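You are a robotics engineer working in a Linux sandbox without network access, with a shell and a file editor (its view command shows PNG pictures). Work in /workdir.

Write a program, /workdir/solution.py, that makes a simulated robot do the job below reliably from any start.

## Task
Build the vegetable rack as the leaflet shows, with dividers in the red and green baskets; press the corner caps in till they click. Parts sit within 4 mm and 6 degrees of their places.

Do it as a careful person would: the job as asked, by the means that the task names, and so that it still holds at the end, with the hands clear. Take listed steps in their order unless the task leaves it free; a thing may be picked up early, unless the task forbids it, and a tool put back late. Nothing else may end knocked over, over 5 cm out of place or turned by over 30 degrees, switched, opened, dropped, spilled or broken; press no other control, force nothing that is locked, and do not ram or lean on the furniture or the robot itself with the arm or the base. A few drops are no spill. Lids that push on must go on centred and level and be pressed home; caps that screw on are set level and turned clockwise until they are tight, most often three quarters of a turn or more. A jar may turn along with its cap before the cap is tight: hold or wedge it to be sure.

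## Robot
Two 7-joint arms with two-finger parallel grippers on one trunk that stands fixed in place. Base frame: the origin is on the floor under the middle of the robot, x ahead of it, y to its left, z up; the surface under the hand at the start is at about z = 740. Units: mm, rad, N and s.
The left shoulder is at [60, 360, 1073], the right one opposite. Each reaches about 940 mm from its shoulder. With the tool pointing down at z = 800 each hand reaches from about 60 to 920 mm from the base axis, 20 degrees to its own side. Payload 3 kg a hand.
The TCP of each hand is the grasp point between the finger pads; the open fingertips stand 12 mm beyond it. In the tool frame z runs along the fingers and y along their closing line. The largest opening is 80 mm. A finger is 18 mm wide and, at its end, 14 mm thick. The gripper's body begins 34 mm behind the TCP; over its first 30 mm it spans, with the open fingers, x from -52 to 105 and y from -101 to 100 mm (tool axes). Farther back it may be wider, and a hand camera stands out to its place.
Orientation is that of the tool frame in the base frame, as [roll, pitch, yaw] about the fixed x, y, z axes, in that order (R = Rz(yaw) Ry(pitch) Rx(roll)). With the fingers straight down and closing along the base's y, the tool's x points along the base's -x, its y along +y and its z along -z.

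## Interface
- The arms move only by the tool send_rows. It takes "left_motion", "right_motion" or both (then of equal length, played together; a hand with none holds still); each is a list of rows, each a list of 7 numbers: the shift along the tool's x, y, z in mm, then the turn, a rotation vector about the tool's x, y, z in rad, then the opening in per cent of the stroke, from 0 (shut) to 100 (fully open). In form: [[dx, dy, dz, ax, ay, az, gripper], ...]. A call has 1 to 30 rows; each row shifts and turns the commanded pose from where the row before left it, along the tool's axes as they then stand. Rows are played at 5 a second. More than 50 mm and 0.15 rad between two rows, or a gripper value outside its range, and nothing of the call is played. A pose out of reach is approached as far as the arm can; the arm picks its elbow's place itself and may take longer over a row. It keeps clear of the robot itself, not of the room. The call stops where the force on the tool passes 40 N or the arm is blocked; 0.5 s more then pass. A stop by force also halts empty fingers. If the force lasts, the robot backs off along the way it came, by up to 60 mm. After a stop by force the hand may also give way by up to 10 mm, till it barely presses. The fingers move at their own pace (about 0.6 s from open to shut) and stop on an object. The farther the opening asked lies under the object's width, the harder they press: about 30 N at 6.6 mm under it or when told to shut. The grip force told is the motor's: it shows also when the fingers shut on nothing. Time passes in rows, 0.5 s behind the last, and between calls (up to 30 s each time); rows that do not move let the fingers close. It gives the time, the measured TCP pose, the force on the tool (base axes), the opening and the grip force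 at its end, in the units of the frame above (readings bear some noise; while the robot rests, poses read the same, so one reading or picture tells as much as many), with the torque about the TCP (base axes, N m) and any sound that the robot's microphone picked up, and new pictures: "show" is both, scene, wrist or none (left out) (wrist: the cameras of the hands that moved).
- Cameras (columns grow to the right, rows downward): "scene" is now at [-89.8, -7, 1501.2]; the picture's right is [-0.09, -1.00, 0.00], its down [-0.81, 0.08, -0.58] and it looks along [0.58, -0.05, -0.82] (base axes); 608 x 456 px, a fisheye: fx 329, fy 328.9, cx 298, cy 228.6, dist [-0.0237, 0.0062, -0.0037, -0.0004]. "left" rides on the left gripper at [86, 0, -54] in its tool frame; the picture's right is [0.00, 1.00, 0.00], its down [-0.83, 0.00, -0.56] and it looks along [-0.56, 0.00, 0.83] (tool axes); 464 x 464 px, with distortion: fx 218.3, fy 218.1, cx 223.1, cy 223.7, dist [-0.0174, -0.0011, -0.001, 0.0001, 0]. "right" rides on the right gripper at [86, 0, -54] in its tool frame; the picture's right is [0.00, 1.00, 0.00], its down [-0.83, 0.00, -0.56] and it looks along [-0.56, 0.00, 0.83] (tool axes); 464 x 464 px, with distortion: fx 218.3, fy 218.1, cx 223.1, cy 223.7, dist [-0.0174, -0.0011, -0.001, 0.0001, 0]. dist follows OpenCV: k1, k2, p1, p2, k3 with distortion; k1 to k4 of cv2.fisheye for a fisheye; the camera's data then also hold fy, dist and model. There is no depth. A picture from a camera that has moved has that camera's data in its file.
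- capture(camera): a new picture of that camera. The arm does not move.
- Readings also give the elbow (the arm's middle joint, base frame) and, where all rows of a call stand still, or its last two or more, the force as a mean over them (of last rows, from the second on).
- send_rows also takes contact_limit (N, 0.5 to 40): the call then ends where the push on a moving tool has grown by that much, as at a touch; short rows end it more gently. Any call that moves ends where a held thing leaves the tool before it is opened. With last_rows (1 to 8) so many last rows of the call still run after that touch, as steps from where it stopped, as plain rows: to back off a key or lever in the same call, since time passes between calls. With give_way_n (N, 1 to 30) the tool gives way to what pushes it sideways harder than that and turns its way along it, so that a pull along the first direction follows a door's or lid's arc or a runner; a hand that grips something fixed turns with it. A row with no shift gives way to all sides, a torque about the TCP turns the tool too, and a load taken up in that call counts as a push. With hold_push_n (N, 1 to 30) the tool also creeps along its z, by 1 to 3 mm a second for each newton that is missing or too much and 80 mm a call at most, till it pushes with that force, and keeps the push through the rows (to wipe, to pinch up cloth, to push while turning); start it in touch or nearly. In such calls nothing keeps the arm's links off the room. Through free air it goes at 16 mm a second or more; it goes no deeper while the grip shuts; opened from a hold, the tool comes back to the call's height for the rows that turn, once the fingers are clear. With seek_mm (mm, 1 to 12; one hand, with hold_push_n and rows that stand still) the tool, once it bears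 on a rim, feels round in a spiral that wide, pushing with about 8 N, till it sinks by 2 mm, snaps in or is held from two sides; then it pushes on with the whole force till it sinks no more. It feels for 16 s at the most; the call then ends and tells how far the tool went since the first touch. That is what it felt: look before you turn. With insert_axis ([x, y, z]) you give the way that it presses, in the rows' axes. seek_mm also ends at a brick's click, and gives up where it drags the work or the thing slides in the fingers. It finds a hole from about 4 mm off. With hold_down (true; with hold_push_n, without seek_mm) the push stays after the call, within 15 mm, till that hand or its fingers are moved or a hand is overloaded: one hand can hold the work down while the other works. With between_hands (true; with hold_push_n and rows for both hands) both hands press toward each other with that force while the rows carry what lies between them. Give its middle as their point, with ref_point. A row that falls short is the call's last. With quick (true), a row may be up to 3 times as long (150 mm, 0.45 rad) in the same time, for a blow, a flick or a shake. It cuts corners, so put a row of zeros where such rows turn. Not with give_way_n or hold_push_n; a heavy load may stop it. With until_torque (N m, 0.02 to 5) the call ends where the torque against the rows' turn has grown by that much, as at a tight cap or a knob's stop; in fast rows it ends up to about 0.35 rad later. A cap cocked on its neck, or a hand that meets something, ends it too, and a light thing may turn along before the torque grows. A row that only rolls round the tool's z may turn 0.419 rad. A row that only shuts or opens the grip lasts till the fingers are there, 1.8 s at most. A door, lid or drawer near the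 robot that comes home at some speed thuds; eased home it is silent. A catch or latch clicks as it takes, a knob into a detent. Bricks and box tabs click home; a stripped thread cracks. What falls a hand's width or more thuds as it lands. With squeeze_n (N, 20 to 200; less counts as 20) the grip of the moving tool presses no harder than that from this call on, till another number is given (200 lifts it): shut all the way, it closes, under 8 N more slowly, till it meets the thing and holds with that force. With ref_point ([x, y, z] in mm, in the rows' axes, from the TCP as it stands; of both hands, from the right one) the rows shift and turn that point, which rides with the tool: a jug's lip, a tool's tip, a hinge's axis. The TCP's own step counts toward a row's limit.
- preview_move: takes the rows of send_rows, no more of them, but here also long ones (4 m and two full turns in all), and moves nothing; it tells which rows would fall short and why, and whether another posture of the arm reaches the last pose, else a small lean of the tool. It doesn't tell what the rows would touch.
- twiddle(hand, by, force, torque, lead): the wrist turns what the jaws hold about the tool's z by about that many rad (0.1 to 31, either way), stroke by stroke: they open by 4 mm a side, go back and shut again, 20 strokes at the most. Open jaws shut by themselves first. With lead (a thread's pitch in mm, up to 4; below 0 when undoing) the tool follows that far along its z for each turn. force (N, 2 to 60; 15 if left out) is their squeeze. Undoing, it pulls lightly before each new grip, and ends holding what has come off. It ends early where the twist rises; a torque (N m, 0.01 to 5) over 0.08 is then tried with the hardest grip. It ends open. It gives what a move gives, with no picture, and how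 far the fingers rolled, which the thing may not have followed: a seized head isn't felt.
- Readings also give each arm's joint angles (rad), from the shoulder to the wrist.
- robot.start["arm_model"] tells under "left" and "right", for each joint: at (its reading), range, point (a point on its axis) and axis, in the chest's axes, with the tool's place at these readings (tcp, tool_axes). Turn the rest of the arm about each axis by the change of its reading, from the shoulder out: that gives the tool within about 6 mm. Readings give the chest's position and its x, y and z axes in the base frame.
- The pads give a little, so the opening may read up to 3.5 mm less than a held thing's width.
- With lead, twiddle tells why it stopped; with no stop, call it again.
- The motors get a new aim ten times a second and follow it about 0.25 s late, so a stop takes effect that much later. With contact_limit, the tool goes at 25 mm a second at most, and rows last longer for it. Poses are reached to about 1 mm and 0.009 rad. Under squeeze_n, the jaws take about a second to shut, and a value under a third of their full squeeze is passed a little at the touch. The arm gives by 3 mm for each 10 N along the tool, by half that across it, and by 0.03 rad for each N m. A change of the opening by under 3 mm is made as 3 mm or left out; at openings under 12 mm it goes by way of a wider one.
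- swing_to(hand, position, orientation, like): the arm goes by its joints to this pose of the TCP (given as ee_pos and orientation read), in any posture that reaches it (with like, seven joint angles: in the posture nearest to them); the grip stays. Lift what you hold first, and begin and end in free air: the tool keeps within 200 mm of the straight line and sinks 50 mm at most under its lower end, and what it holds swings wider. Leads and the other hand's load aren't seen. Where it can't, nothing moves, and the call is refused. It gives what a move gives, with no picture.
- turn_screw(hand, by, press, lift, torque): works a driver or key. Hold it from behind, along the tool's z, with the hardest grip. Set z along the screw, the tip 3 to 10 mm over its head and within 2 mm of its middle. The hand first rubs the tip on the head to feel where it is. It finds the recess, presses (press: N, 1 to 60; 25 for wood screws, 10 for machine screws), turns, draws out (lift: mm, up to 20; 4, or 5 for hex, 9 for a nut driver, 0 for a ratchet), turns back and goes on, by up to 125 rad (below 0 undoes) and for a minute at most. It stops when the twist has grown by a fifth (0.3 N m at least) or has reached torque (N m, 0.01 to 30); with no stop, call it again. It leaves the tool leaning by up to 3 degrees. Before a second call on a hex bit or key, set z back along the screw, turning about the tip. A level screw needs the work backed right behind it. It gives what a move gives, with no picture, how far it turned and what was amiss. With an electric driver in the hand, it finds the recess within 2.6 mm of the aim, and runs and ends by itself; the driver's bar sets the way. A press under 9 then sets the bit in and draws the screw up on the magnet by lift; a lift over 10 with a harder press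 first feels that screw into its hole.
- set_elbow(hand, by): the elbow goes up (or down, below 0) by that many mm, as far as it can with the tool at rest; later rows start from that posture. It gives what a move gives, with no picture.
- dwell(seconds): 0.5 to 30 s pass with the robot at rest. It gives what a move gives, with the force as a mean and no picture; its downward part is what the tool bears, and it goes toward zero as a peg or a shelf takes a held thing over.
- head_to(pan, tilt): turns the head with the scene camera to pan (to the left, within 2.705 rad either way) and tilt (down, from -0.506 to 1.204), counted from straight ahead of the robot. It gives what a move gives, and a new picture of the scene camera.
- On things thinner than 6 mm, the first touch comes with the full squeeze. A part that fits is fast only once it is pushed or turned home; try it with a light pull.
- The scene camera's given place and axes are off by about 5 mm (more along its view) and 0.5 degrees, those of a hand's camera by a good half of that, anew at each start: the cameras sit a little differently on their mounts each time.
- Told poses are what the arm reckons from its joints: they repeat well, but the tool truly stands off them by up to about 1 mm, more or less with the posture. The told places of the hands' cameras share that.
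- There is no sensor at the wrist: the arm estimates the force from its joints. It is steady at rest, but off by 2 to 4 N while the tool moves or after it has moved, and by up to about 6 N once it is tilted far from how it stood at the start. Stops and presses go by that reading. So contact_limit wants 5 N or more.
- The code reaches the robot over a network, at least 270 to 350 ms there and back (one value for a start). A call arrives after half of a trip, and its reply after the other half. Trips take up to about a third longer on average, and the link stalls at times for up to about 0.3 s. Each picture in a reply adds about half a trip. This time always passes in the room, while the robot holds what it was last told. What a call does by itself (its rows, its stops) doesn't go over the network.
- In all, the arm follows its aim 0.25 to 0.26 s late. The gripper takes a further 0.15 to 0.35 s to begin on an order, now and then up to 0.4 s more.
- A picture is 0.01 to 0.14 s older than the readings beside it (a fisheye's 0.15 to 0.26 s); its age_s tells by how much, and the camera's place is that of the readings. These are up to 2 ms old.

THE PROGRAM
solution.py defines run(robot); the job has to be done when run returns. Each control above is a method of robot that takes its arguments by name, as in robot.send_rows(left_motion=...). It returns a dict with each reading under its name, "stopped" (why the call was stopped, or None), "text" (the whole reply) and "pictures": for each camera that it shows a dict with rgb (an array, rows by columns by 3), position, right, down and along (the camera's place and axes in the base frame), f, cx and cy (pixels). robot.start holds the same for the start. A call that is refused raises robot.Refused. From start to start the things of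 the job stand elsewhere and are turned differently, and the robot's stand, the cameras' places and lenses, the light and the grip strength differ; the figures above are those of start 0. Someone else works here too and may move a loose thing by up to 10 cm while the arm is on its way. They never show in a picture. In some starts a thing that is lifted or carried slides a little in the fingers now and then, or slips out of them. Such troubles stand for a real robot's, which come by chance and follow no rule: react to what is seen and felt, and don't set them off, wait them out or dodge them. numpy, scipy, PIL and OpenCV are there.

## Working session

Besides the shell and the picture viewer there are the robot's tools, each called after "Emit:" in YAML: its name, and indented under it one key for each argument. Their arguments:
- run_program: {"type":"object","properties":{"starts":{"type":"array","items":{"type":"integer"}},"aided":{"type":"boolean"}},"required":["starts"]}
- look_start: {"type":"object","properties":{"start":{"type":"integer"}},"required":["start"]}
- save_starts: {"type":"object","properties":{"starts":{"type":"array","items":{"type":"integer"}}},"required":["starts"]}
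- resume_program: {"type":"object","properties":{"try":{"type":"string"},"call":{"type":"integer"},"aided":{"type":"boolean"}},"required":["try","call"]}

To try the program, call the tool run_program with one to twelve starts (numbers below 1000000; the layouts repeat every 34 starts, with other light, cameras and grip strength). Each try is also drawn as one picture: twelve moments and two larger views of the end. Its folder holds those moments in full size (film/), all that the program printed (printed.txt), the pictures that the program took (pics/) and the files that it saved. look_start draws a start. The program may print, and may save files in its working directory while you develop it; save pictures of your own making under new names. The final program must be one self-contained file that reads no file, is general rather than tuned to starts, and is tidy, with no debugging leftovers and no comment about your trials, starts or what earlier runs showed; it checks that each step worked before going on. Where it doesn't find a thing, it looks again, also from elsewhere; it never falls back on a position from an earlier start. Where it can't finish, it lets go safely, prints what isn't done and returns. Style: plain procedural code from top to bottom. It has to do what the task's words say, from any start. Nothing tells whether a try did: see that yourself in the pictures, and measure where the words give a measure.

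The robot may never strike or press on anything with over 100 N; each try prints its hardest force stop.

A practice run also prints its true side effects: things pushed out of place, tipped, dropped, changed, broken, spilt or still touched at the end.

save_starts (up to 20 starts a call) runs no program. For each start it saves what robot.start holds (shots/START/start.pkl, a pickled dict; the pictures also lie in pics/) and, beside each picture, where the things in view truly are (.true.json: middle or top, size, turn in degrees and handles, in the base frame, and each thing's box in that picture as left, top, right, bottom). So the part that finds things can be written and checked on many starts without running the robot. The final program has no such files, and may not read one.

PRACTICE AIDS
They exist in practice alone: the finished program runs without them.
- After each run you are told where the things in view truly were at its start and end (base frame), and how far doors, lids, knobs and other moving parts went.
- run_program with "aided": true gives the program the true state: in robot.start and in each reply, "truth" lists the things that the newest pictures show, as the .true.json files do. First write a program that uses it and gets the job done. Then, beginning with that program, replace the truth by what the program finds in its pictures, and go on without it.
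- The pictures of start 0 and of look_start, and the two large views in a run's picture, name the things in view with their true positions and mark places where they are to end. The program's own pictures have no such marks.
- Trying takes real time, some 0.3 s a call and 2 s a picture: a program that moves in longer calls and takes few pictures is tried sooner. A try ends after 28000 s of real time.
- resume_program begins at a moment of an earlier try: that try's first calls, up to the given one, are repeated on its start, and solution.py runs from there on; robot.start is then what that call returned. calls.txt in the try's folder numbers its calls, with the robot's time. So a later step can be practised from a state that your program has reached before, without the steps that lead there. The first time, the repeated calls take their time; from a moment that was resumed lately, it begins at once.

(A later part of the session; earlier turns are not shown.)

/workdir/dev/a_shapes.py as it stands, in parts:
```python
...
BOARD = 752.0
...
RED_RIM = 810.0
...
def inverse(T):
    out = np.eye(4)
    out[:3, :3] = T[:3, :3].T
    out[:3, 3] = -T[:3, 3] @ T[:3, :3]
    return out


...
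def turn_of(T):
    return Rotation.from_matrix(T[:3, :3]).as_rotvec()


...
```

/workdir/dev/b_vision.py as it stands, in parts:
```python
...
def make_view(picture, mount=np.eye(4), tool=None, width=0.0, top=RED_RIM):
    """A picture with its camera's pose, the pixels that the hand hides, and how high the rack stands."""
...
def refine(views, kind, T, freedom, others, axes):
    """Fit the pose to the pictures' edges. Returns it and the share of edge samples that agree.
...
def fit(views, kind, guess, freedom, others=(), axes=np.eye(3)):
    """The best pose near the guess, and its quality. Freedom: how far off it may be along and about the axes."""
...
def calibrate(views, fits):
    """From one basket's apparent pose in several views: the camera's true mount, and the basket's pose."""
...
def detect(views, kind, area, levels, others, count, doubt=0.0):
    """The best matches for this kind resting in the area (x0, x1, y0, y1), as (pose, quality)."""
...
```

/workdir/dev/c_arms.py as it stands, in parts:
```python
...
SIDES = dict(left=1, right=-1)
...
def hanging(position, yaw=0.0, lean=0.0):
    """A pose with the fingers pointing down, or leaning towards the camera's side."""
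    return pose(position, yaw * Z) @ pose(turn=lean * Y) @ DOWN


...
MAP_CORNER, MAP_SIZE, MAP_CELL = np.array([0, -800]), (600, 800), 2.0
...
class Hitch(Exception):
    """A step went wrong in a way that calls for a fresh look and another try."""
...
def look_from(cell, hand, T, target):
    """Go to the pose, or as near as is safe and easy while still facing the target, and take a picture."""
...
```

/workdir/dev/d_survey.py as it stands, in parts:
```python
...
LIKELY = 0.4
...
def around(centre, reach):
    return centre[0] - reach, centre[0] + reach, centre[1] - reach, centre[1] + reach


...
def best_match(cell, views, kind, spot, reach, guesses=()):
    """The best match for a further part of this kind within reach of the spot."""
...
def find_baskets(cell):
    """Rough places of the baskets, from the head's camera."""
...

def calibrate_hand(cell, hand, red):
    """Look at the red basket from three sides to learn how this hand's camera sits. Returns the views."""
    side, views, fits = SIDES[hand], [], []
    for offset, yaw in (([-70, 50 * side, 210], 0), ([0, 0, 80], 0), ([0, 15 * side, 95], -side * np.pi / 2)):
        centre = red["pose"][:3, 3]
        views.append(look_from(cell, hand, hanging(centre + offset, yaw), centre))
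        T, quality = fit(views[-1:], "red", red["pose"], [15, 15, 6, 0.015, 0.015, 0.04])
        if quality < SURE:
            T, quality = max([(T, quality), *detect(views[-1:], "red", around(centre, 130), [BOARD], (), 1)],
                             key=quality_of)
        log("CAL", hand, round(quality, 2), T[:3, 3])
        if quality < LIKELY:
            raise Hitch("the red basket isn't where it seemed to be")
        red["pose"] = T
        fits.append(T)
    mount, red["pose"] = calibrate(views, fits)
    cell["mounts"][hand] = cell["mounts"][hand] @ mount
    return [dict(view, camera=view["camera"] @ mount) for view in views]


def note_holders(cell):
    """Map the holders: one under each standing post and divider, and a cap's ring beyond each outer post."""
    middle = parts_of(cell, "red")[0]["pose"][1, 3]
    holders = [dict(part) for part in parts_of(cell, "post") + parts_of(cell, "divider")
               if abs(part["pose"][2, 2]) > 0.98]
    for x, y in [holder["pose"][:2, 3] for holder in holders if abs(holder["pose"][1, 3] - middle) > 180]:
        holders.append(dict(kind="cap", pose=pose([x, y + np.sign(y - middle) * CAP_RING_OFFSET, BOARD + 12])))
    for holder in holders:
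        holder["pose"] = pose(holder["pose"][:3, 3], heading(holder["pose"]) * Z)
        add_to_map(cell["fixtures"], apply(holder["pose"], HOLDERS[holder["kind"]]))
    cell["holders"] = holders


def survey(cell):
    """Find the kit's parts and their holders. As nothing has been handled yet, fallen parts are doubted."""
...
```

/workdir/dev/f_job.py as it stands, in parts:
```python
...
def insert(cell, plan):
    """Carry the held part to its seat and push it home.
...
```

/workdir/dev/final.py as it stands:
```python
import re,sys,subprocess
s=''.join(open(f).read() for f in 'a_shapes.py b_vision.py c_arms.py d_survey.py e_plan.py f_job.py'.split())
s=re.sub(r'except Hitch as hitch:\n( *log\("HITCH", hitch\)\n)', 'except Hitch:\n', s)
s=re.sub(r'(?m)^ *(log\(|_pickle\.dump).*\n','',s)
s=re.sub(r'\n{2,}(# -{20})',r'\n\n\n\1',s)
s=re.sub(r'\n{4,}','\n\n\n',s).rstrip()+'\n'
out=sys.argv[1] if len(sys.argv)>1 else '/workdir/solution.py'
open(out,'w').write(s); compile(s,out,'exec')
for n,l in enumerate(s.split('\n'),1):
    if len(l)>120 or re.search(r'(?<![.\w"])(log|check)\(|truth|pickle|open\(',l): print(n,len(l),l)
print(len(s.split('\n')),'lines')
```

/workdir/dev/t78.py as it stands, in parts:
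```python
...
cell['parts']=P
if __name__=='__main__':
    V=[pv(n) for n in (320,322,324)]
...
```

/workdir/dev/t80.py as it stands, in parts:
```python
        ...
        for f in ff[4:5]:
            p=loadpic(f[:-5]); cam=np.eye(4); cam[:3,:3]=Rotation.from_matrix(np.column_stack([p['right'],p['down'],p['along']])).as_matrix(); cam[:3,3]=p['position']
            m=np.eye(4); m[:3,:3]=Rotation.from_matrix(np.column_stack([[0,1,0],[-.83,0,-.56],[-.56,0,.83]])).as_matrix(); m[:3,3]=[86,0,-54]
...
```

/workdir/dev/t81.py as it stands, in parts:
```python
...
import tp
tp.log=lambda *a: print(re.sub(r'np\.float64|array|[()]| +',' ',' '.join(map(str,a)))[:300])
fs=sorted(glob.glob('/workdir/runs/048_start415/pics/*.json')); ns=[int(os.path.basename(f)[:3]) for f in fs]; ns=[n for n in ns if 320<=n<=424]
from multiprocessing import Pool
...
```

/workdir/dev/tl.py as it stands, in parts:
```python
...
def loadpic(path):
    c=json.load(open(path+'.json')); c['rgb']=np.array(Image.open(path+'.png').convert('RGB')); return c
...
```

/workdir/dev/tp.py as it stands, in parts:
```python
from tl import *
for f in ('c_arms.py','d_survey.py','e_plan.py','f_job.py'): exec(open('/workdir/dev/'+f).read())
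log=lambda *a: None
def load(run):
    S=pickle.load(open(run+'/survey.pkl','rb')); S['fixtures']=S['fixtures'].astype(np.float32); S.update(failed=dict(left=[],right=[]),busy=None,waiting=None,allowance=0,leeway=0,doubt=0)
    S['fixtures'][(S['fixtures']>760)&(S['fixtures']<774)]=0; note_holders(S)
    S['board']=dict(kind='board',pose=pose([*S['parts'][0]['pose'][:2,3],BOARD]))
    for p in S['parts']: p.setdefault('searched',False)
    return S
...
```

```bash
cd /workdir/dev; cat > t82.py <<'E'
from tp import *
import tp,sys
tp.log=lambda *a: print(re.sub(r'np\.float64|array|[()]| +',' ',' '.join(map(str,a)))[:200]); tp.check=lambda *a:''
M=np.eye(4); M[:3,:3]=Rotation.from_matrix(np.column_stack([[0,1,0],[-.83,0,-.56],[-.56,0,.83]])).as_matrix(); M[:3,3]=[86,0,-54]
def fileview(f,mount=np.eye(4),width=80,top=RED_RIM):
    p=loadpic(f); cam=np.eye(4); cam[:3,:3]=Rotation.from_matrix(np.column_stack([p['right'],p['down'],p['along']])).as_matrix(); cam[:3,3]=p['position']
    return make_view(p,mount,cam@inverse(M),width,top)
class Done(Exception): pass
def replay(run):
    fs=[f[:-5] for f in sorted(glob.glob(run+'/pics/*.json'))[3:]]; it=iter(fs); seen=[]
    class R:
        def head_to(s,**k): return dict(pictures=dict(scene=loadpic(next(it))))
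    def lf(cell,hand,T,target):
        f=next(it); assert hand in f,(hand,f); v=fileview(f,cell['mounts'][hand]); seen.append(v); return v
    def srch(cell,kind,leads): print('SEARCH',kind,leads); 
    tp.look_from=lf; tp.park=lambda *a:None; tp.search=srch
    cell=dict(robot=R(),parts=[],holders=[],clicks=0,busy=None,waiting=None,allowance=0,leeway=0,doubt=0,fixtures=np.full(MAP_SIZE,1020,np.float32),opening=dict.fromkeys(SIDES,80),mounts=dict.fromkeys(SIDES,np.eye(4)),failed={h:[] for h in SIDES})
    survey(cell)
    for h in SIDES: print(h,cell['mounts'][h][:3,3],turn_of(cell['mounts'][h])*1000)
    return cell,seen
if __name__=='__main__':
    for run in sys.argv[1:]: print(run); replay(run)
E
python3 t82.py /workdir/runs/050_start434; python3 t82.py /workdir/runs/051_start434 | tail -2
```

```text
/workdir/runs/050_start434
CAL left 0.58 [530.9 -75.21 804.06]
CAL left 0.92 [519.4 -75.81 803.92]
CAL left 0.92 [523.45 -79.36 803.77]
CAL right 0.9 [521.2 -81.59 809.41]
CAL right 0.94 [521.07 -81.39 808.63]
CAL right 0.95 [521.12 -78.5 808.63]
FIND yellow 0.52 [515.68 209.63 802.2 ] 1.0 True
FIND yellow 0.4 [516.6 227.78 792.26] 1.0 True
FIND green 0.64 [ 556.34 -357.16 801.76] 1.0 True
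FIND green 0.49 [ 576.31 -370.75 801.72] 1.0 True
FIND divider 0.77 [ 349.27 -105.29 780.11] 1.0 True
FIND divider 0.76 [ 349.44 -155.26 780.04] 1.0 True
FIND divider 0.66 [349.91 -55.72 780.17] 1.0 True
FIND divider 0.59 [337.9 -5.36 779.95] 1.0 True
FIND divider 0.52 [ 322.59 -155.36 780.05] 1.0 True
FIND post 0.84 [ 314.91 -295.58 799.96] 1.0 True
FIND post 0.79 [ 314.68 -230.48 800.06] 1.0 True
FIND post 0.76 [ 385.18 -295.29 799.96] 1.0 True
FIND post 0.52 [313.61 69.97 799.96] 1.0 True
FIND post 0.52 [ 384.72 -230.12 800.06] 1.0 True
FIND post 0.45 [382.39 131.19 800.07] 1.0 True
FIND post 0.41 [377.28 66.98 800.05] 1.0 True
FIND post 0.41 [308.61 129.84 799.98] 1.0 True
FIND post 0.29 [667.9 79.02 799.97] 1.0 True
FIND cap 0.72 [ 273.76 -303.58 764.28] 1.0 True
FIND cap 0.61 [ 365.85 -451.62 763.9 ] 1.0 True
FIND cap 0.48 [245.17 186.85 751.99] 1.0 True
FIND cap 0.43 [269.19 30.95 763.99] 1.0 True
FIND cap 0.34 [ 363.79 -449.22 764.87] 0.0 True
SEARCH yellow [array([515.68, 209.63, 802.2 ]), array([516.6 , 227.78, 792.26])]
SEARCH divider [array([349.91, -55.72, 780.17]), array([337.9 ,  -5.36, 779.95]), array([ 322.59, -155.36,  780.05])]
SEARCH divider [array([349.91, -55.72, 780.17]), array([337.9 ,  -5.36, 779.95]), array([ 322.59, -155.36,  780.05])]
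SEARCH post [array([313.61,  69.97, 799.96]), array([ 384.72, -230.12,  800.06]), array([382.39, 131.19, 800.07]), array([377.28,  66.98, 800.05]), array([308.61, 129.84, 799.98])]
SEARCH post [array([313.61,  69.97, 799.96]), array([ 384.72, -230.12,  800.06]), array([382.39, 131.19, 800.07]), array([377.28,  66.98, 800.05]), array([308.61, 129.84, 799.98])]
SEARCH post [array([313.61,  69.97, 799.96]), array([ 384.72, -230.12,  800.06]), array([382.39, 131.19, 800.07]), array([377.28,  66.98, 800.05]), array([308.61, 129.84, 799.98])]
SEARCH post [array([313.61,  69.97, 799.96]), array([ 384.72, -230.12,  800.06]), array([382.39, 131.19, 800.07]), array([377.28,  66.98, 800.05]), array([308.61, 129.84, 799.98])]
SEARCH post [array([313.61,  69.97, 799.96]), array([ 384.72, -230.12,  800.06]), array([382.39, 131.19, 800.07]), array([377.28,  66.98, 800.05]), array([308.61, 129.84, 799.98])]
SEARCH cap [array([ 365.85, -451.62,  763.9 ]), array([245.17, 186.85, 751.99]), array([269.19,  30.95, 763.99])]
SEARCH cap [array([ 365.85, -451.62,  763.9 ]), array([245.17, 186.85, 751.99]), array([269.19,  30.95, 763.99])]
SEARCH cap [array([ 365.85, -451.62,  763.9 ]), array([245.17, 186.85, 751.99]), array([269.19,  30.95, 763.99])]
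left [-1.4   7.05 -4.36] [ 23.95 -11.91  22.17]
right [ 1.2  -0.14 -1.83] [ 1.44  1.26 -1.31]
left [-3.35  3.12 -4.71] [-3.68 -2.32 -0.11]
right [ 1.59 -0.44 -1.84] [0.82 0.11 0.16]
```

```bash
cd /workdir/dev; cat /workdir/runs/0[34]*_start*/log.txt | grep "^CAL" | awk '{print $3}' | sort -n | awk '{a[NR]=$1} END{print NR; for(i=1;i<=25;i++) printf "%s ", a[i]; print ""; print a[int(NR*.05)], a[int(NR/2)]}'
python3 - <<'E'
import sys; sys.path.insert(0,'/workdir/dev')
from tp import *
out=[]
for run in sorted(glob.glob('/workdir/runs/0[345]*_start*')):
    if not os.path.exists(run+'/survey.pkl'): continue
    S=pickle.load(open(run+'/survey.pkl','rb'))
    for h,m in S['mounts'].items(): out.append((np.linalg.norm(turn_of(m))*1000,np.linalg.norm(m[:3,3]),run[-12:],h))
print(len(out)); print([ (round(a,1),round(b,1),c,d) for a,b,c,d in sorted(out)[-6:]]); print(np.percentile([o[0] for o in out],[50,90,99]),np.percentile([o[1] for o in out],[50,90,99,100]))
E
```

```text
474
0.56 0.65 0.67 0.68 0.69 0.7 0.71 0.71 0.72 0.72 0.72 0.72 0.72 0.72 0.73 0.73 0.73 0.73 0.74 0.74 0.75 0.75 0.76 0.76 0.77 
0.76 0.92
158
[(np.float64(10.8), np.float64(4.9), '040_start342', 'left'), (np.float64(11.7), np.float64(4.8), '043_start372', 'left'), (np.float64(11.7), np.float64(2.7), '039_start277', 'left'), (np.float64(14.4), np.float64(8.7), '042_start349', 'left'), (np.float64(15.6), np.float64(8.8), '041_start349', 'left'), (np.float64(16.7), np.float64(3.3), '042_start365', 'left')]
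[ 3.43  7.75 14.95] [3.41 6.13 9.02 9.68]
```

```bash
cd /workdir/dev; python3 - <<'E'
s=open('d_survey.py').read()
old=s[s.index('def calibrate_hand('):s.index('def note_holders(')]
new='''def refitted(view, match, guesses):
    """The red basket's best match in the view; its lattice lets a fit from a poor guess settle a hole or two off."""
    return max([match, *(fit([view], "red", T, [15, 15, 6, 0.015, 0.015, 0.04]) for T in guesses)], key=quality_of)


def calibrate_hand(cell, hand, red):
    """Look at the red basket from three sides to learn how this hand's camera sits. Returns the views."""
    side, views, matches = SIDES[hand], [], []
    for offset, yaw in (([-70, 50 * side, 210], 0), ([0, 0, 80], 0), ([0, 15 * side, 95], -side * np.pi / 2)):
        centre = red["pose"][:3, 3]
        view = look_from(cell, hand, hanging(centre + offset, yaw), centre)
        match = refitted(view, (None, -1), [red["pose"]])
        if match[1] < 0.8:
            match = refitted(view, match, [T for T, _ in detect([view], "red", around(centre, 130), [BOARD], (), 2)])
        log("CAL", hand, round(match[1], 2), match[0][:3, 3])
        if match[1] < LIKELY:
            raise Hitch("the red basket isn't where it seemed to be")
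        red["pose"] = match[0]
        views.append(view)
        matches.append(match)
    fits = [refitted(view, match, [T for T, quality in matches if quality > match[1] + 0.05])[0]
            for view, match in zip(views, matches)]
    mount, T = calibrate(views, fits)
    views = [dict(view, camera=view["camera"] @ mount) for view in views]
    agreement = min(refine([view], "red", T, [0.3] * 3 + [0.002] * 3, (), np.eye(3))[1] for view in views)
    log("CAL agree", hand, round(agreement, 2), mount[:3, 3], turn_of(mount) * 1000)
    if agreement < 0:
        raise Hitch("the pictures of the red basket don't agree")
    cell["mounts"][hand], red["pose"] = cell["mounts"][hand] @ mount, T
    return views


'''
open('d_survey.py','w').write(s.replace(old,new))
E
cat > t83.py <<'E'
from t82 import *
import tp
from multiprocessing import Pool
src=open('/workdir/dev/old/r048/d_survey.py').read()
exec(src[src.index('def calibrate_hand('):src.index('def note_holders(')].replace('calibrate_hand','calibrate_old'),tp.__dict__)
def one(run):
    fs=[f[:-5] for f in sorted(glob.glob(run+'/pics/*.json'))[3:]]
    n=1
    while 'scene' in fs[n]: n+=1
    class R:
        it=iter(fs)
        def head_to(s,**k): return dict(pictures=dict(scene=loadpic(next(s.it))))
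    L=[]; tp.log=lambda *a: L.append(a)
    cell=dict(robot=R(),mounts=dict.fromkeys(SIDES,np.eye(4)),parts=[])
    red0=find_baskets(cell)[0]; res=[]
    for fn in (tp.calibrate_old,tp.calibrate_hand):
        red=dict(red0); cell['mounts']=dict.fromkeys(SIDES,np.eye(4)); L.clear(); t=time.time()
        for h,k in (('left',n),('right',n+6)):
            it=iter(fs[k:]); tp.look_from=lambda c,hand,T,tg: fileview(next(it))
            fn(cell,h,red)
        res.append((dict(cell['mounts']),[l[2] for l in L],time.time()-t))
    d=[np.linalg.norm(turn_of(inverse(res[0][0][h])@res[1][0][h]))*1000 for h in SIDES]
    return '%s old min %.2f new %s diff %.1f %.1f turn %.1f %.1f t %.0f/%.0f'%(run[-12:],min(res[0][1]),' '.join('%.2f'%q for q in res[1][1]),*d,*[np.linalg.norm(turn_of(res[1][0][h]))*1000 for h in SIDES],res[0][2],res[1][2])
runs=sorted(r for p in sys.argv[1:] for r in glob.glob('/workdir/runs/'+p))
with Pool(2) as p:
    for r in p.imap(one,runs): print(r,flush=True)
E
time python3 t83.py 050_start434 042_start349 042_start365 041_start349 043_start372 039_start277 040_start342
```

```text
039_start277 old min 0.80 new 0.80 0.93 0.95 0.91 0.91 0.94 0.94 0.90 diff 9.4 0.1 turn 8.2 2.0 t 19/35
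040_start342 old min 0.56 new 0.90 0.94 0.95 0.90 0.92 0.95 0.95 0.92 diff 11.1 0.1 turn 2.4 3.6 t 21/28
041_start349 old min 0.67 new 0.95 0.95 0.96 0.95 0.95 0.96 0.95 0.94 diff 16.8 0.2 turn 6.8 2.2 t 20/28
042_start349 old min 0.69 new 0.94 0.95 0.96 0.95 0.94 0.96 0.95 0.94 diff 15.8 0.3 turn 6.2 2.8 t 20/28
042_start365 old min 0.68 new 0.86 0.94 0.94 0.86 0.89 0.95 0.96 0.90 diff 19.1 0.0 turn 3.8 2.0 t 19/41
043_start372 old min 0.72 new 0.94 0.95 0.95 0.94 0.92 0.96 0.94 0.92 diff 13.5 0.1 turn 3.6 5.0 t 19/28
050_start434 old min 0.58 new 0.85 0.92 0.92 0.85 0.90 0.94 0.95 0.90 diff 37.6 0.1 turn 5.0 2.3 t 20/37
real	3m35.971s
user	6m15.192s
sys	0m1.250s
```

```bash
cd /workdir/dev; sed -i 's/for fn in (tp.calibrate_old,tp.calibrate_hand):/for fn in (tp.calibrate_hand,):/; s/^    d=\[np.linalg/    res*=2\n    d=[np.linalg/' t83.py; timeout 575 python3 t83.py '048_*' '050_*' | cut -d' ' -f1,6-13,17-22
```

```text
048_start412 0.87 0.90 0.93 0.87 0.85 0.93 0.92 0.85 turn 3.5 5.7 t 30/30
048_start413 0.78 0.88 0.90 0.77 0.89 0.96 0.96 0.89 turn 5.3 5.6 t 40/40
048_start414 0.92 0.95 0.96 0.92 0.90 0.95 0.93 0.90 turn 2.5 1.6 t 20/20
048_start415 0.94 0.96 0.97 0.94 0.83 0.91 0.89 0.84 turn 1.9 3.1 t 25/25
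048_start416 0.93 0.92 0.95 0.93 0.94 0.95 0.95 0.93 turn 10.2 2.9 t 20/20
048_start417 0.90 0.94 0.95 0.90 0.91 0.93 0.92 0.91 turn 3.4 3.8 t 23/23
048_start418 0.82 0.88 0.93 0.81 0.90 0.95 0.96 0.90 turn 3.7 3.6 t 33/33
048_start419 0.86 0.90 0.94 0.86 0.89 0.94 0.95 0.88 turn 1.5 3.6 t 26/26
048_start420 0.81 0.85 0.89 0.81 0.77 0.89 0.85 0.78 turn 7.3 2.0 t 37/37
048_start421 0.92 0.94 0.97 0.93 0.89 0.92 0.94 0.90 turn 5.5 4.5 t 20/20
048_start422 0.87 0.95 0.95 0.92 0.91 0.95 0.93 0.91 turn 4.9 5.5 t 27/27
048_start423 0.94 0.96 0.97 0.94 0.95 0.95 0.95 0.94 turn 4.5 4.3 t 20/20
050_start424 0.83 0.92 0.91 0.91 0.93 0.94 0.95 0.93 turn 3.4 2.3 t 25/25
050_start425 0.93 0.96 0.94 0.93 0.90 0.94 0.92 0.90 turn 4.0 3.0 t 19/19
050_start426 0.90 0.96 0.94 0.91 0.83 0.91 0.90 0.83 turn 5.1 4.2 t 28/28
050_start427 0.89 0.92 0.94 0.89 0.89 0.93 0.93 0.88 turn 1.7 1.5 t 20/20
050_start428 0.82 0.90 0.91 0.82 0.93 0.96 0.95 0.93 turn 3.7 5.7 t 33/33
050_start429 0.92 0.94 0.95 0.92 0.91 0.94 0.92 0.91 turn 3.7 5.4 t 20/20
050_start430 0.89 0.95 0.95 0.89 0.89 0.96 0.95 0.89 turn 5.8 3.5 t 33/33
050_start431 0.92 0.96 0.96 0.91 0.94 0.95 0.94 0.94 turn 3.8 2.7 t 20/20
050_start432 0.89 0.92 0.94 0.90 0.90 0.92 0.93 0.91 turn 3.3 2.6 t 20/20
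050_start433 0.90 0.94 0.95 0.91 0.92 0.95 0.95 0.92 turn 6.2 4.5 t 19/19
050_start434 0.85 0.92 0.92 0.85 0.90 0.94 0.95 0.90 turn 5.0 2.3 t 35/35
050_start435 0.94 0.94 0.96 0.94 0.91 0.96 0.93 0.91 turn 2.0 3.3 t 19/19
```

```bash
cd /workdir/dev; sed -i 's/    if agreement < 0:/    if agreement < SURE:/' d_survey.py; (for r in 050_start434 050_start424; do python3 t82.py /workdir/runs/$r | grep "runs\|FIND cap\|FIND yellow\|SEARCH"; done > /tmp/a.txt &  for r in 050_start428 048_start416; do python3 t82.py /workdir/runs/$r | grep "runs\|FIND cap\|FIND yellow\|SEARCH"; done > /tmp/b.txt; wait); cat /tmp/a.txt /tmp/b.txt | cut -c1-140; for r in 050_start424 050_start428 048_start416 050_start433; do echo $r; ls /workdir/runs/$r/pics | grep png | sed 's/.png//; s/_left/l/; s/_right/r/' | tr '\n' ' ' | cut -c60-; echo; done
```

```text
/workdir/runs/050_start434
FIND yellow 0.72 [513.39 207.36 802.67] 1.0 True
FIND yellow 0.53 [517.72 230.88 802.4 ] 1.0 True
FIND cap 0.86 [280.21 28.5 763.92] 1.0 True
FIND cap 0.79 [ 273.77 -303.61 764.15] 1.0 True
FIND cap 0.76 [ 366.24 -451.63 763.81] 1.0 True
FIND cap 0.66 [249.47 184.98 752.18] 1.0 True
FIND cap 0.27 [ 226.91 -254.14 752.05] 1.0 True
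SEARCH cap [array([249.47, 184.98, 752.18])]
/workdir/runs/050_start424
FIND yellow 0.72 [518.54 295.1 802.39] 1.0 True
FIND yellow 0.67 [518.39 295.31 802.28] 1.0 False
FIND cap 0.84 [ 546.67 -146.58 763.77] 1.0 True
FIND cap 0.75 [395.31 353.86 764.25] 1.0 True
FIND cap 0.74 [255.57 320.29 752.09] 1.0 True
FIND cap 0.49 [ 247.22 -173.99 752. ] 1.0 True
FIND cap 0.31 [ 562.38 -165.15 751.08] 0.47 True
SEARCH cap [array([ 247.22, -173.99,  752.  ])]
/workdir/runs/050_start428
FIND yellow 0.7 [552.47 350.69 802.39] 1.0 True
FIND yellow 0.52 [555.58 356.08 793.24] 1.0 False
FIND cap 0.86 [ 547.91 -141.45 763.9 ] 1.0 True
FIND cap 0.81 [ 348.51 -342.83 763.95] 1.0 True
FIND cap 0.75 [333.13 284.37 764.08] 1.0 True
FIND cap 0.59 [305.78 337.31 750.99] 0.47 True
FIND cap 0.25 [ 275.37 -228.4 751.99] 1.0 True
SEARCH cap [array([305.78, 337.31, 750.99])]
/workdir/runs/048_start416
FIND yellow 0.7 [619.95 194.35 801.49] 1.0 True
FIND yellow 0.53 [619.94 170.19 801.68] 1.0 True
FIND cap 0.8 [ 378.15 -427.15 763.96] 1.0 True
FIND cap 0.78 [390.07 280.59 763.97] 1.0 True
FIND cap 0.77 [492.38 248.86 763.6 ] 1.0 True
FIND cap 0.61 [ 355.72 -205.87 751.94] 1.0 True
FIND cap 0.29 [757.59 -48.61 764.33] -0.0 False
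SEARCH cap [array([ 355.72, -205.87,  751.94])]
050_start424
 025r 028r 031r 034r 036r 039r 042r 044r 047r 050r 052r 054r 057r 059r 061r 064r 066r 068r 072l 074l 077l 081r 083r 085r 090l 092l 094l 097l 099l 101l 104l 106l 108l 113l 117l 124l 128l 133l 140l 144l 149l 154l 160r 164r 173r 177r 183r 189l 193l 198l 203l 207l 212l 217l 221l 226l 231l 235l 240l 246r 250r 255r 259r 264r 269r 274l 279l 284l 289r 294r 299r 304r 308r 314r 321l 325l 331l 335l 340l 346l 350l 354l 360l 366r 370r 376r 381l 386l 392l 

050_start428
 025r 028r 031r 034r 036r 038r 043l 046l 048l 051l 053l 055l 058l 060l 062l 065l 067l 069l 072l 074l 076l 080l 082l 084l 087l 089l 091l 095r 097r 099r 102r 104r 106r 112l 116l 123l 128l 132l 139l 143l 148l 153l 159r 163r 172r 176r 182r 188l 192l 197l 203r 207r 212r 218l 222l 227l 232l 236l 241l 245l 250l 255l 260r 265r 270r 275l 280l 285l 291r 295r 301r 305r 310r 316r 321l 326l 332l 339r 344r 346r 352r 356r 361r 367r 371r 375r 381r 388l 392l 398l 

048_start416
 025r 028r 031r 034r 036r 038r 042r 044r 047r 050r 052r 054r 057r 059r 061r 064r 066r 068r 071r 073r 075r 078r 080r 082r 085r 087r 089r 093r 095r 097r 101l 103l 105l 108l 110l 112l 118r 122r 129r 134r 138r 145r 149r 154r 159r 164r 168r 173r 178r 182r 187r 192r 196r 201r 206r 210r 215r 220r 224r 229r 234r 238r 243r 247r 252r 257r 262l 267l 272l 277r 282r 287r 292r 296r 302r 306r 311r 317r 325l 329l 335l 340l 344l 350l 354l 358l 365l 370r 374r 380r 

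050_start433
 025r 028r 031r 034r 036r 039r 043l 046l 048l 051l 053l 055l 058l 060l 062l 065l 067l 069l 073r 075r 078r 082l 084l 087l 091r 093r 095r 098r 100r 102r 106r 108r 110r 113r 115r 117r 122r 126r 133r 137r 142r 148r 153r 157r 162r 167r 171r 176r 182l 186l 191l 196l 200l 205l 210l 218r 221r 223r 227l 229l 232l 234l 236l 238l 243l 247l 252l 257l 261l 266l 272r 276r 281r 285r 289r 295r 300l 304l 309l 315r 319r 324r 329r 333r 339r 343r 348r 354r 358r 362r 369r 373r 377r 383r 387r 390r 392r 395r 397r 399r 401r 403r 405r 407r 411r 416r 422r 428l 432l 438l 
```

```bash
cd /workdir/dev; cat > t84.py <<'E'
from t82 import *
import tp
from multiprocessing import Pool
def one(run):
    L=[]; tp.log=lambda *a: None
    import io,contextlib
    with contextlib.redirect_stdout(io.StringIO()): cell,seen=replay(run)
    cell['doubt']=.15; cell['fixtures'][(cell['fixtures']>760)&(cell['fixtures']<774)]=0
    fs=[f[:-5] for f in sorted(glob.glob(run+'/pics/*.json'))[16:]]
    out=[run[-12:]]
    for i in range(0,33,3):
        h=fs[i].split('_')[-1]
        V=[fileview(f,cell['mounts'][h]) for f in fs[i:i+3]]
        if max(abs(v['tool'][2,3]-V[0]['tool'][2,3]) for v in V)>200 or i>=27: break
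        A=np.zeros((3,3)); b=np.zeros(3)
        for v in V:
            d=v['camera'][:3,2]; Q=np.eye(3)-np.outer(d,d); A+=Q; b+=Q@v['camera'][:3,3]
        c=np.linalg.solve(A,b); c[2]=752
        T,q=best_match(cell,V,'cap',c,165)
        out.append('  %s z%d %s %s %.2f'%(os.path.basename(fs[i]),V[1]['tool'][2,3],c.round(),None if T is None else (T[:3,3].round(),float(T[2,2].round(2))),q))
    return '\n'.join(out)
with Pool(2) as p:
    for r in p.imap(one,['/workdir/runs/'+r for r in sys.argv[1:]]): print(r,flush=True)
E
python3 t84.py 050_start424 050_start428 048_start416 050_start433 | sed 's/array//; s/  */ /g'
```

```text
050_start424
 042_right z926 [ 255. -166. 752.] (([ 248., -173., 752.]), -0.0) 0.60
 050_right z884 [ 247. -166. 752.] (([ 248., -173., 752.]), -0.0) 0.58
 057_right z927 [ 338. -265. 752.] (([ 248., -174., 752.]), 0.0) 0.55
 064_right z883 [ 248. -166. 752.] (([ 248., -173., 752.]), -0.0) 0.59
 072_left z921 [331. 21. 752.] (([ 224., -128., 764.]), 1.0) 0.22
 081_right z921 [ 539. -268. 752.] (([ 466., -375., 776.]), 0.0) 0.28
 090_left z922 [538. 22. 752.] (([709., 183., 760.]), -0.05) 0.28
 097_left z927 [340. 310. 752.] (([226., 193., 752.]), 1.0) 0.24
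 104_left z922 [538. 312. 752.] (([701., 177., 765.]), 0.0) 0.40
050_start428
 043_left z926 [314. 336. 752.] (([306., 338., 751.]), 0.47) 0.58
 051_left z849 [301. 343. 752.] (([306., 338., 751.]), 0.47) 0.61
 058_left z926 [383. 310. 752.] (([306., 337., 751.]), 0.47) 0.55
 065_left z849 [301. 342. 752.] (([306., 337., 750.]), 0.45) 0.48
 072_left z922 [588. 311. 752.] (([625., 151., 752.]), -0.0) 0.21
 080_left z922 [378. 20. 752.] (([456., -42., 776.]), 1.0) 0.25
 087_left z922 [589. 21. 752.] (([755., 128., 765.]), 0.88) 0.25
 095_right z927 [ 384. -268. 752.] (([ 276., -435., 764.]), 0.0) 0.33
 102_right z921 [ 588. -269. 752.] (([ 651., -218., 764.]), 0.0) 0.34
048_start416
 042_right z927 [ 359. -204. 752.] (([ 356., -205., 751.]), 0.47) 0.61
 050_right z847 [ 350. -202. 752.] (([ 356., -205., 751.]), 0.47) 0.61
 057_right z920 [428. -81. 752.] (([ 355., -205., 751.]), 0.47) 0.64
 064_right z847 [ 349. -202. 752.] (([ 356., -205., 751.]), 0.47) 0.58
 071_right z924 [ 430. -370. 752.] (([ 357., -205., 751.]), 0.47) 0.59
 078_right z847 [ 352. -203. 752.] (([ 356., -205., 751.]), 0.47) 0.61
 085_right z922 [638. -80. 752.] (([756., -53., 765.]), 0.9) 0.17
 093_right z920 [ 638. -370. 752.] (([ 542., -443., 763.]), 0.47) 0.33
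 101_left z922 [431. 211. 752.] (([546., 49., 760.]), -0.88) 0.25
050_start433
 043_left z927 [316. 204. 752.] (([306., 207., 751.]), 0.47) 0.60
 051_left z850 [304. 213. 752.] (([306., 207., 751.]), 0.47) 0.62
 058_left z927 [386. 261. 752.] (([306., 207., 751.]), 0.47) 0.67
 065_left z850 [303. 212. 752.] (([306., 207., 751.]), 0.47) 0.61
 073_right z920 [384. -32. 752.] (([365., 115., 776.]), 1.0) 0.35
 082_left z921 [592. 262. 752.] (([722., 208., 763.]), 0.47) 0.28
 091_right z922 [593. -33. 752.] (([453., 36., 776.]), -0.0) 0.10
 098_right z926 [ 387. -322. 752.] (([ 275., -487., 753.]), 0.0) 0.47
 106_right z849 [ 270. -484. 752.] None 0.00
```

```bash
cd /workdir/dev; python3 final.py; python3 -m py_compile ../solution.py && cp ../solution.py old/final052.py; mkdir -p old/r052; cp [a-f]_*.py old/r052; sed -n '/^def refitted/,/^def note_holders/p' ../solution.py
```

```text
1568 33 def lay_open(cell, parts, seats):
1786 lines
def refitted(view, match, guesses):
    """The red basket's best match in the view; its lattice lets a fit from a poor guess settle a hole or two off."""
    return max([match, *(fit([view], "red", T, [15, 15, 6, 0.015, 0.015, 0.04]) for T in guesses)], key=quality_of)


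def calibrate_hand(cell, hand, red):
    """Look at the red basket from three sides to learn how this hand's camera sits. Returns the views."""
    side, views, matches = SIDES[hand], [], []
    for offset, yaw in (([-70, 50 * side, 210], 0), ([0, 0, 80], 0), ([0, 15 * side, 95], -side * np.pi / 2)):
        centre = red["pose"][:3, 3]
        view = look_from(cell, hand, hanging(centre + offset, yaw), centre)
        match = refitted(view, (None, -1), [red["pose"]])
        if match[1] < 0.8:
            match = refitted(view, match, [T for T, _ in detect([view], "red", around(centre, 130), [BOARD], (), 2)])
        if match[1] < LIKELY:
            raise Hitch("the red basket isn't where it seemed to be")
        red["pose"] = match[0]
        views.append(view)
        matches.append(match)
    fits = [refitted(view, match, [T for T, quality in matches if quality > match[1] + 0.05])[0]
            for view, match in zip(views, matches)]
    mount, T = calibrate(views, fits)
    views = [dict(view, camera=view["camera"] @ mount) for view in views]
    agreement = min(refine([view], "red", T, [0.3] * 3 + [0.002] * 3, (), np.eye(3))[1] for view in views)
    if agreement < SURE:
        raise Hitch("the pictures of the red basket don't agree")
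    cell["mounts"][hand], red["pose"] = cell["mounts"][hand] @ mount, T
    return views


def note_holders(cell):
```

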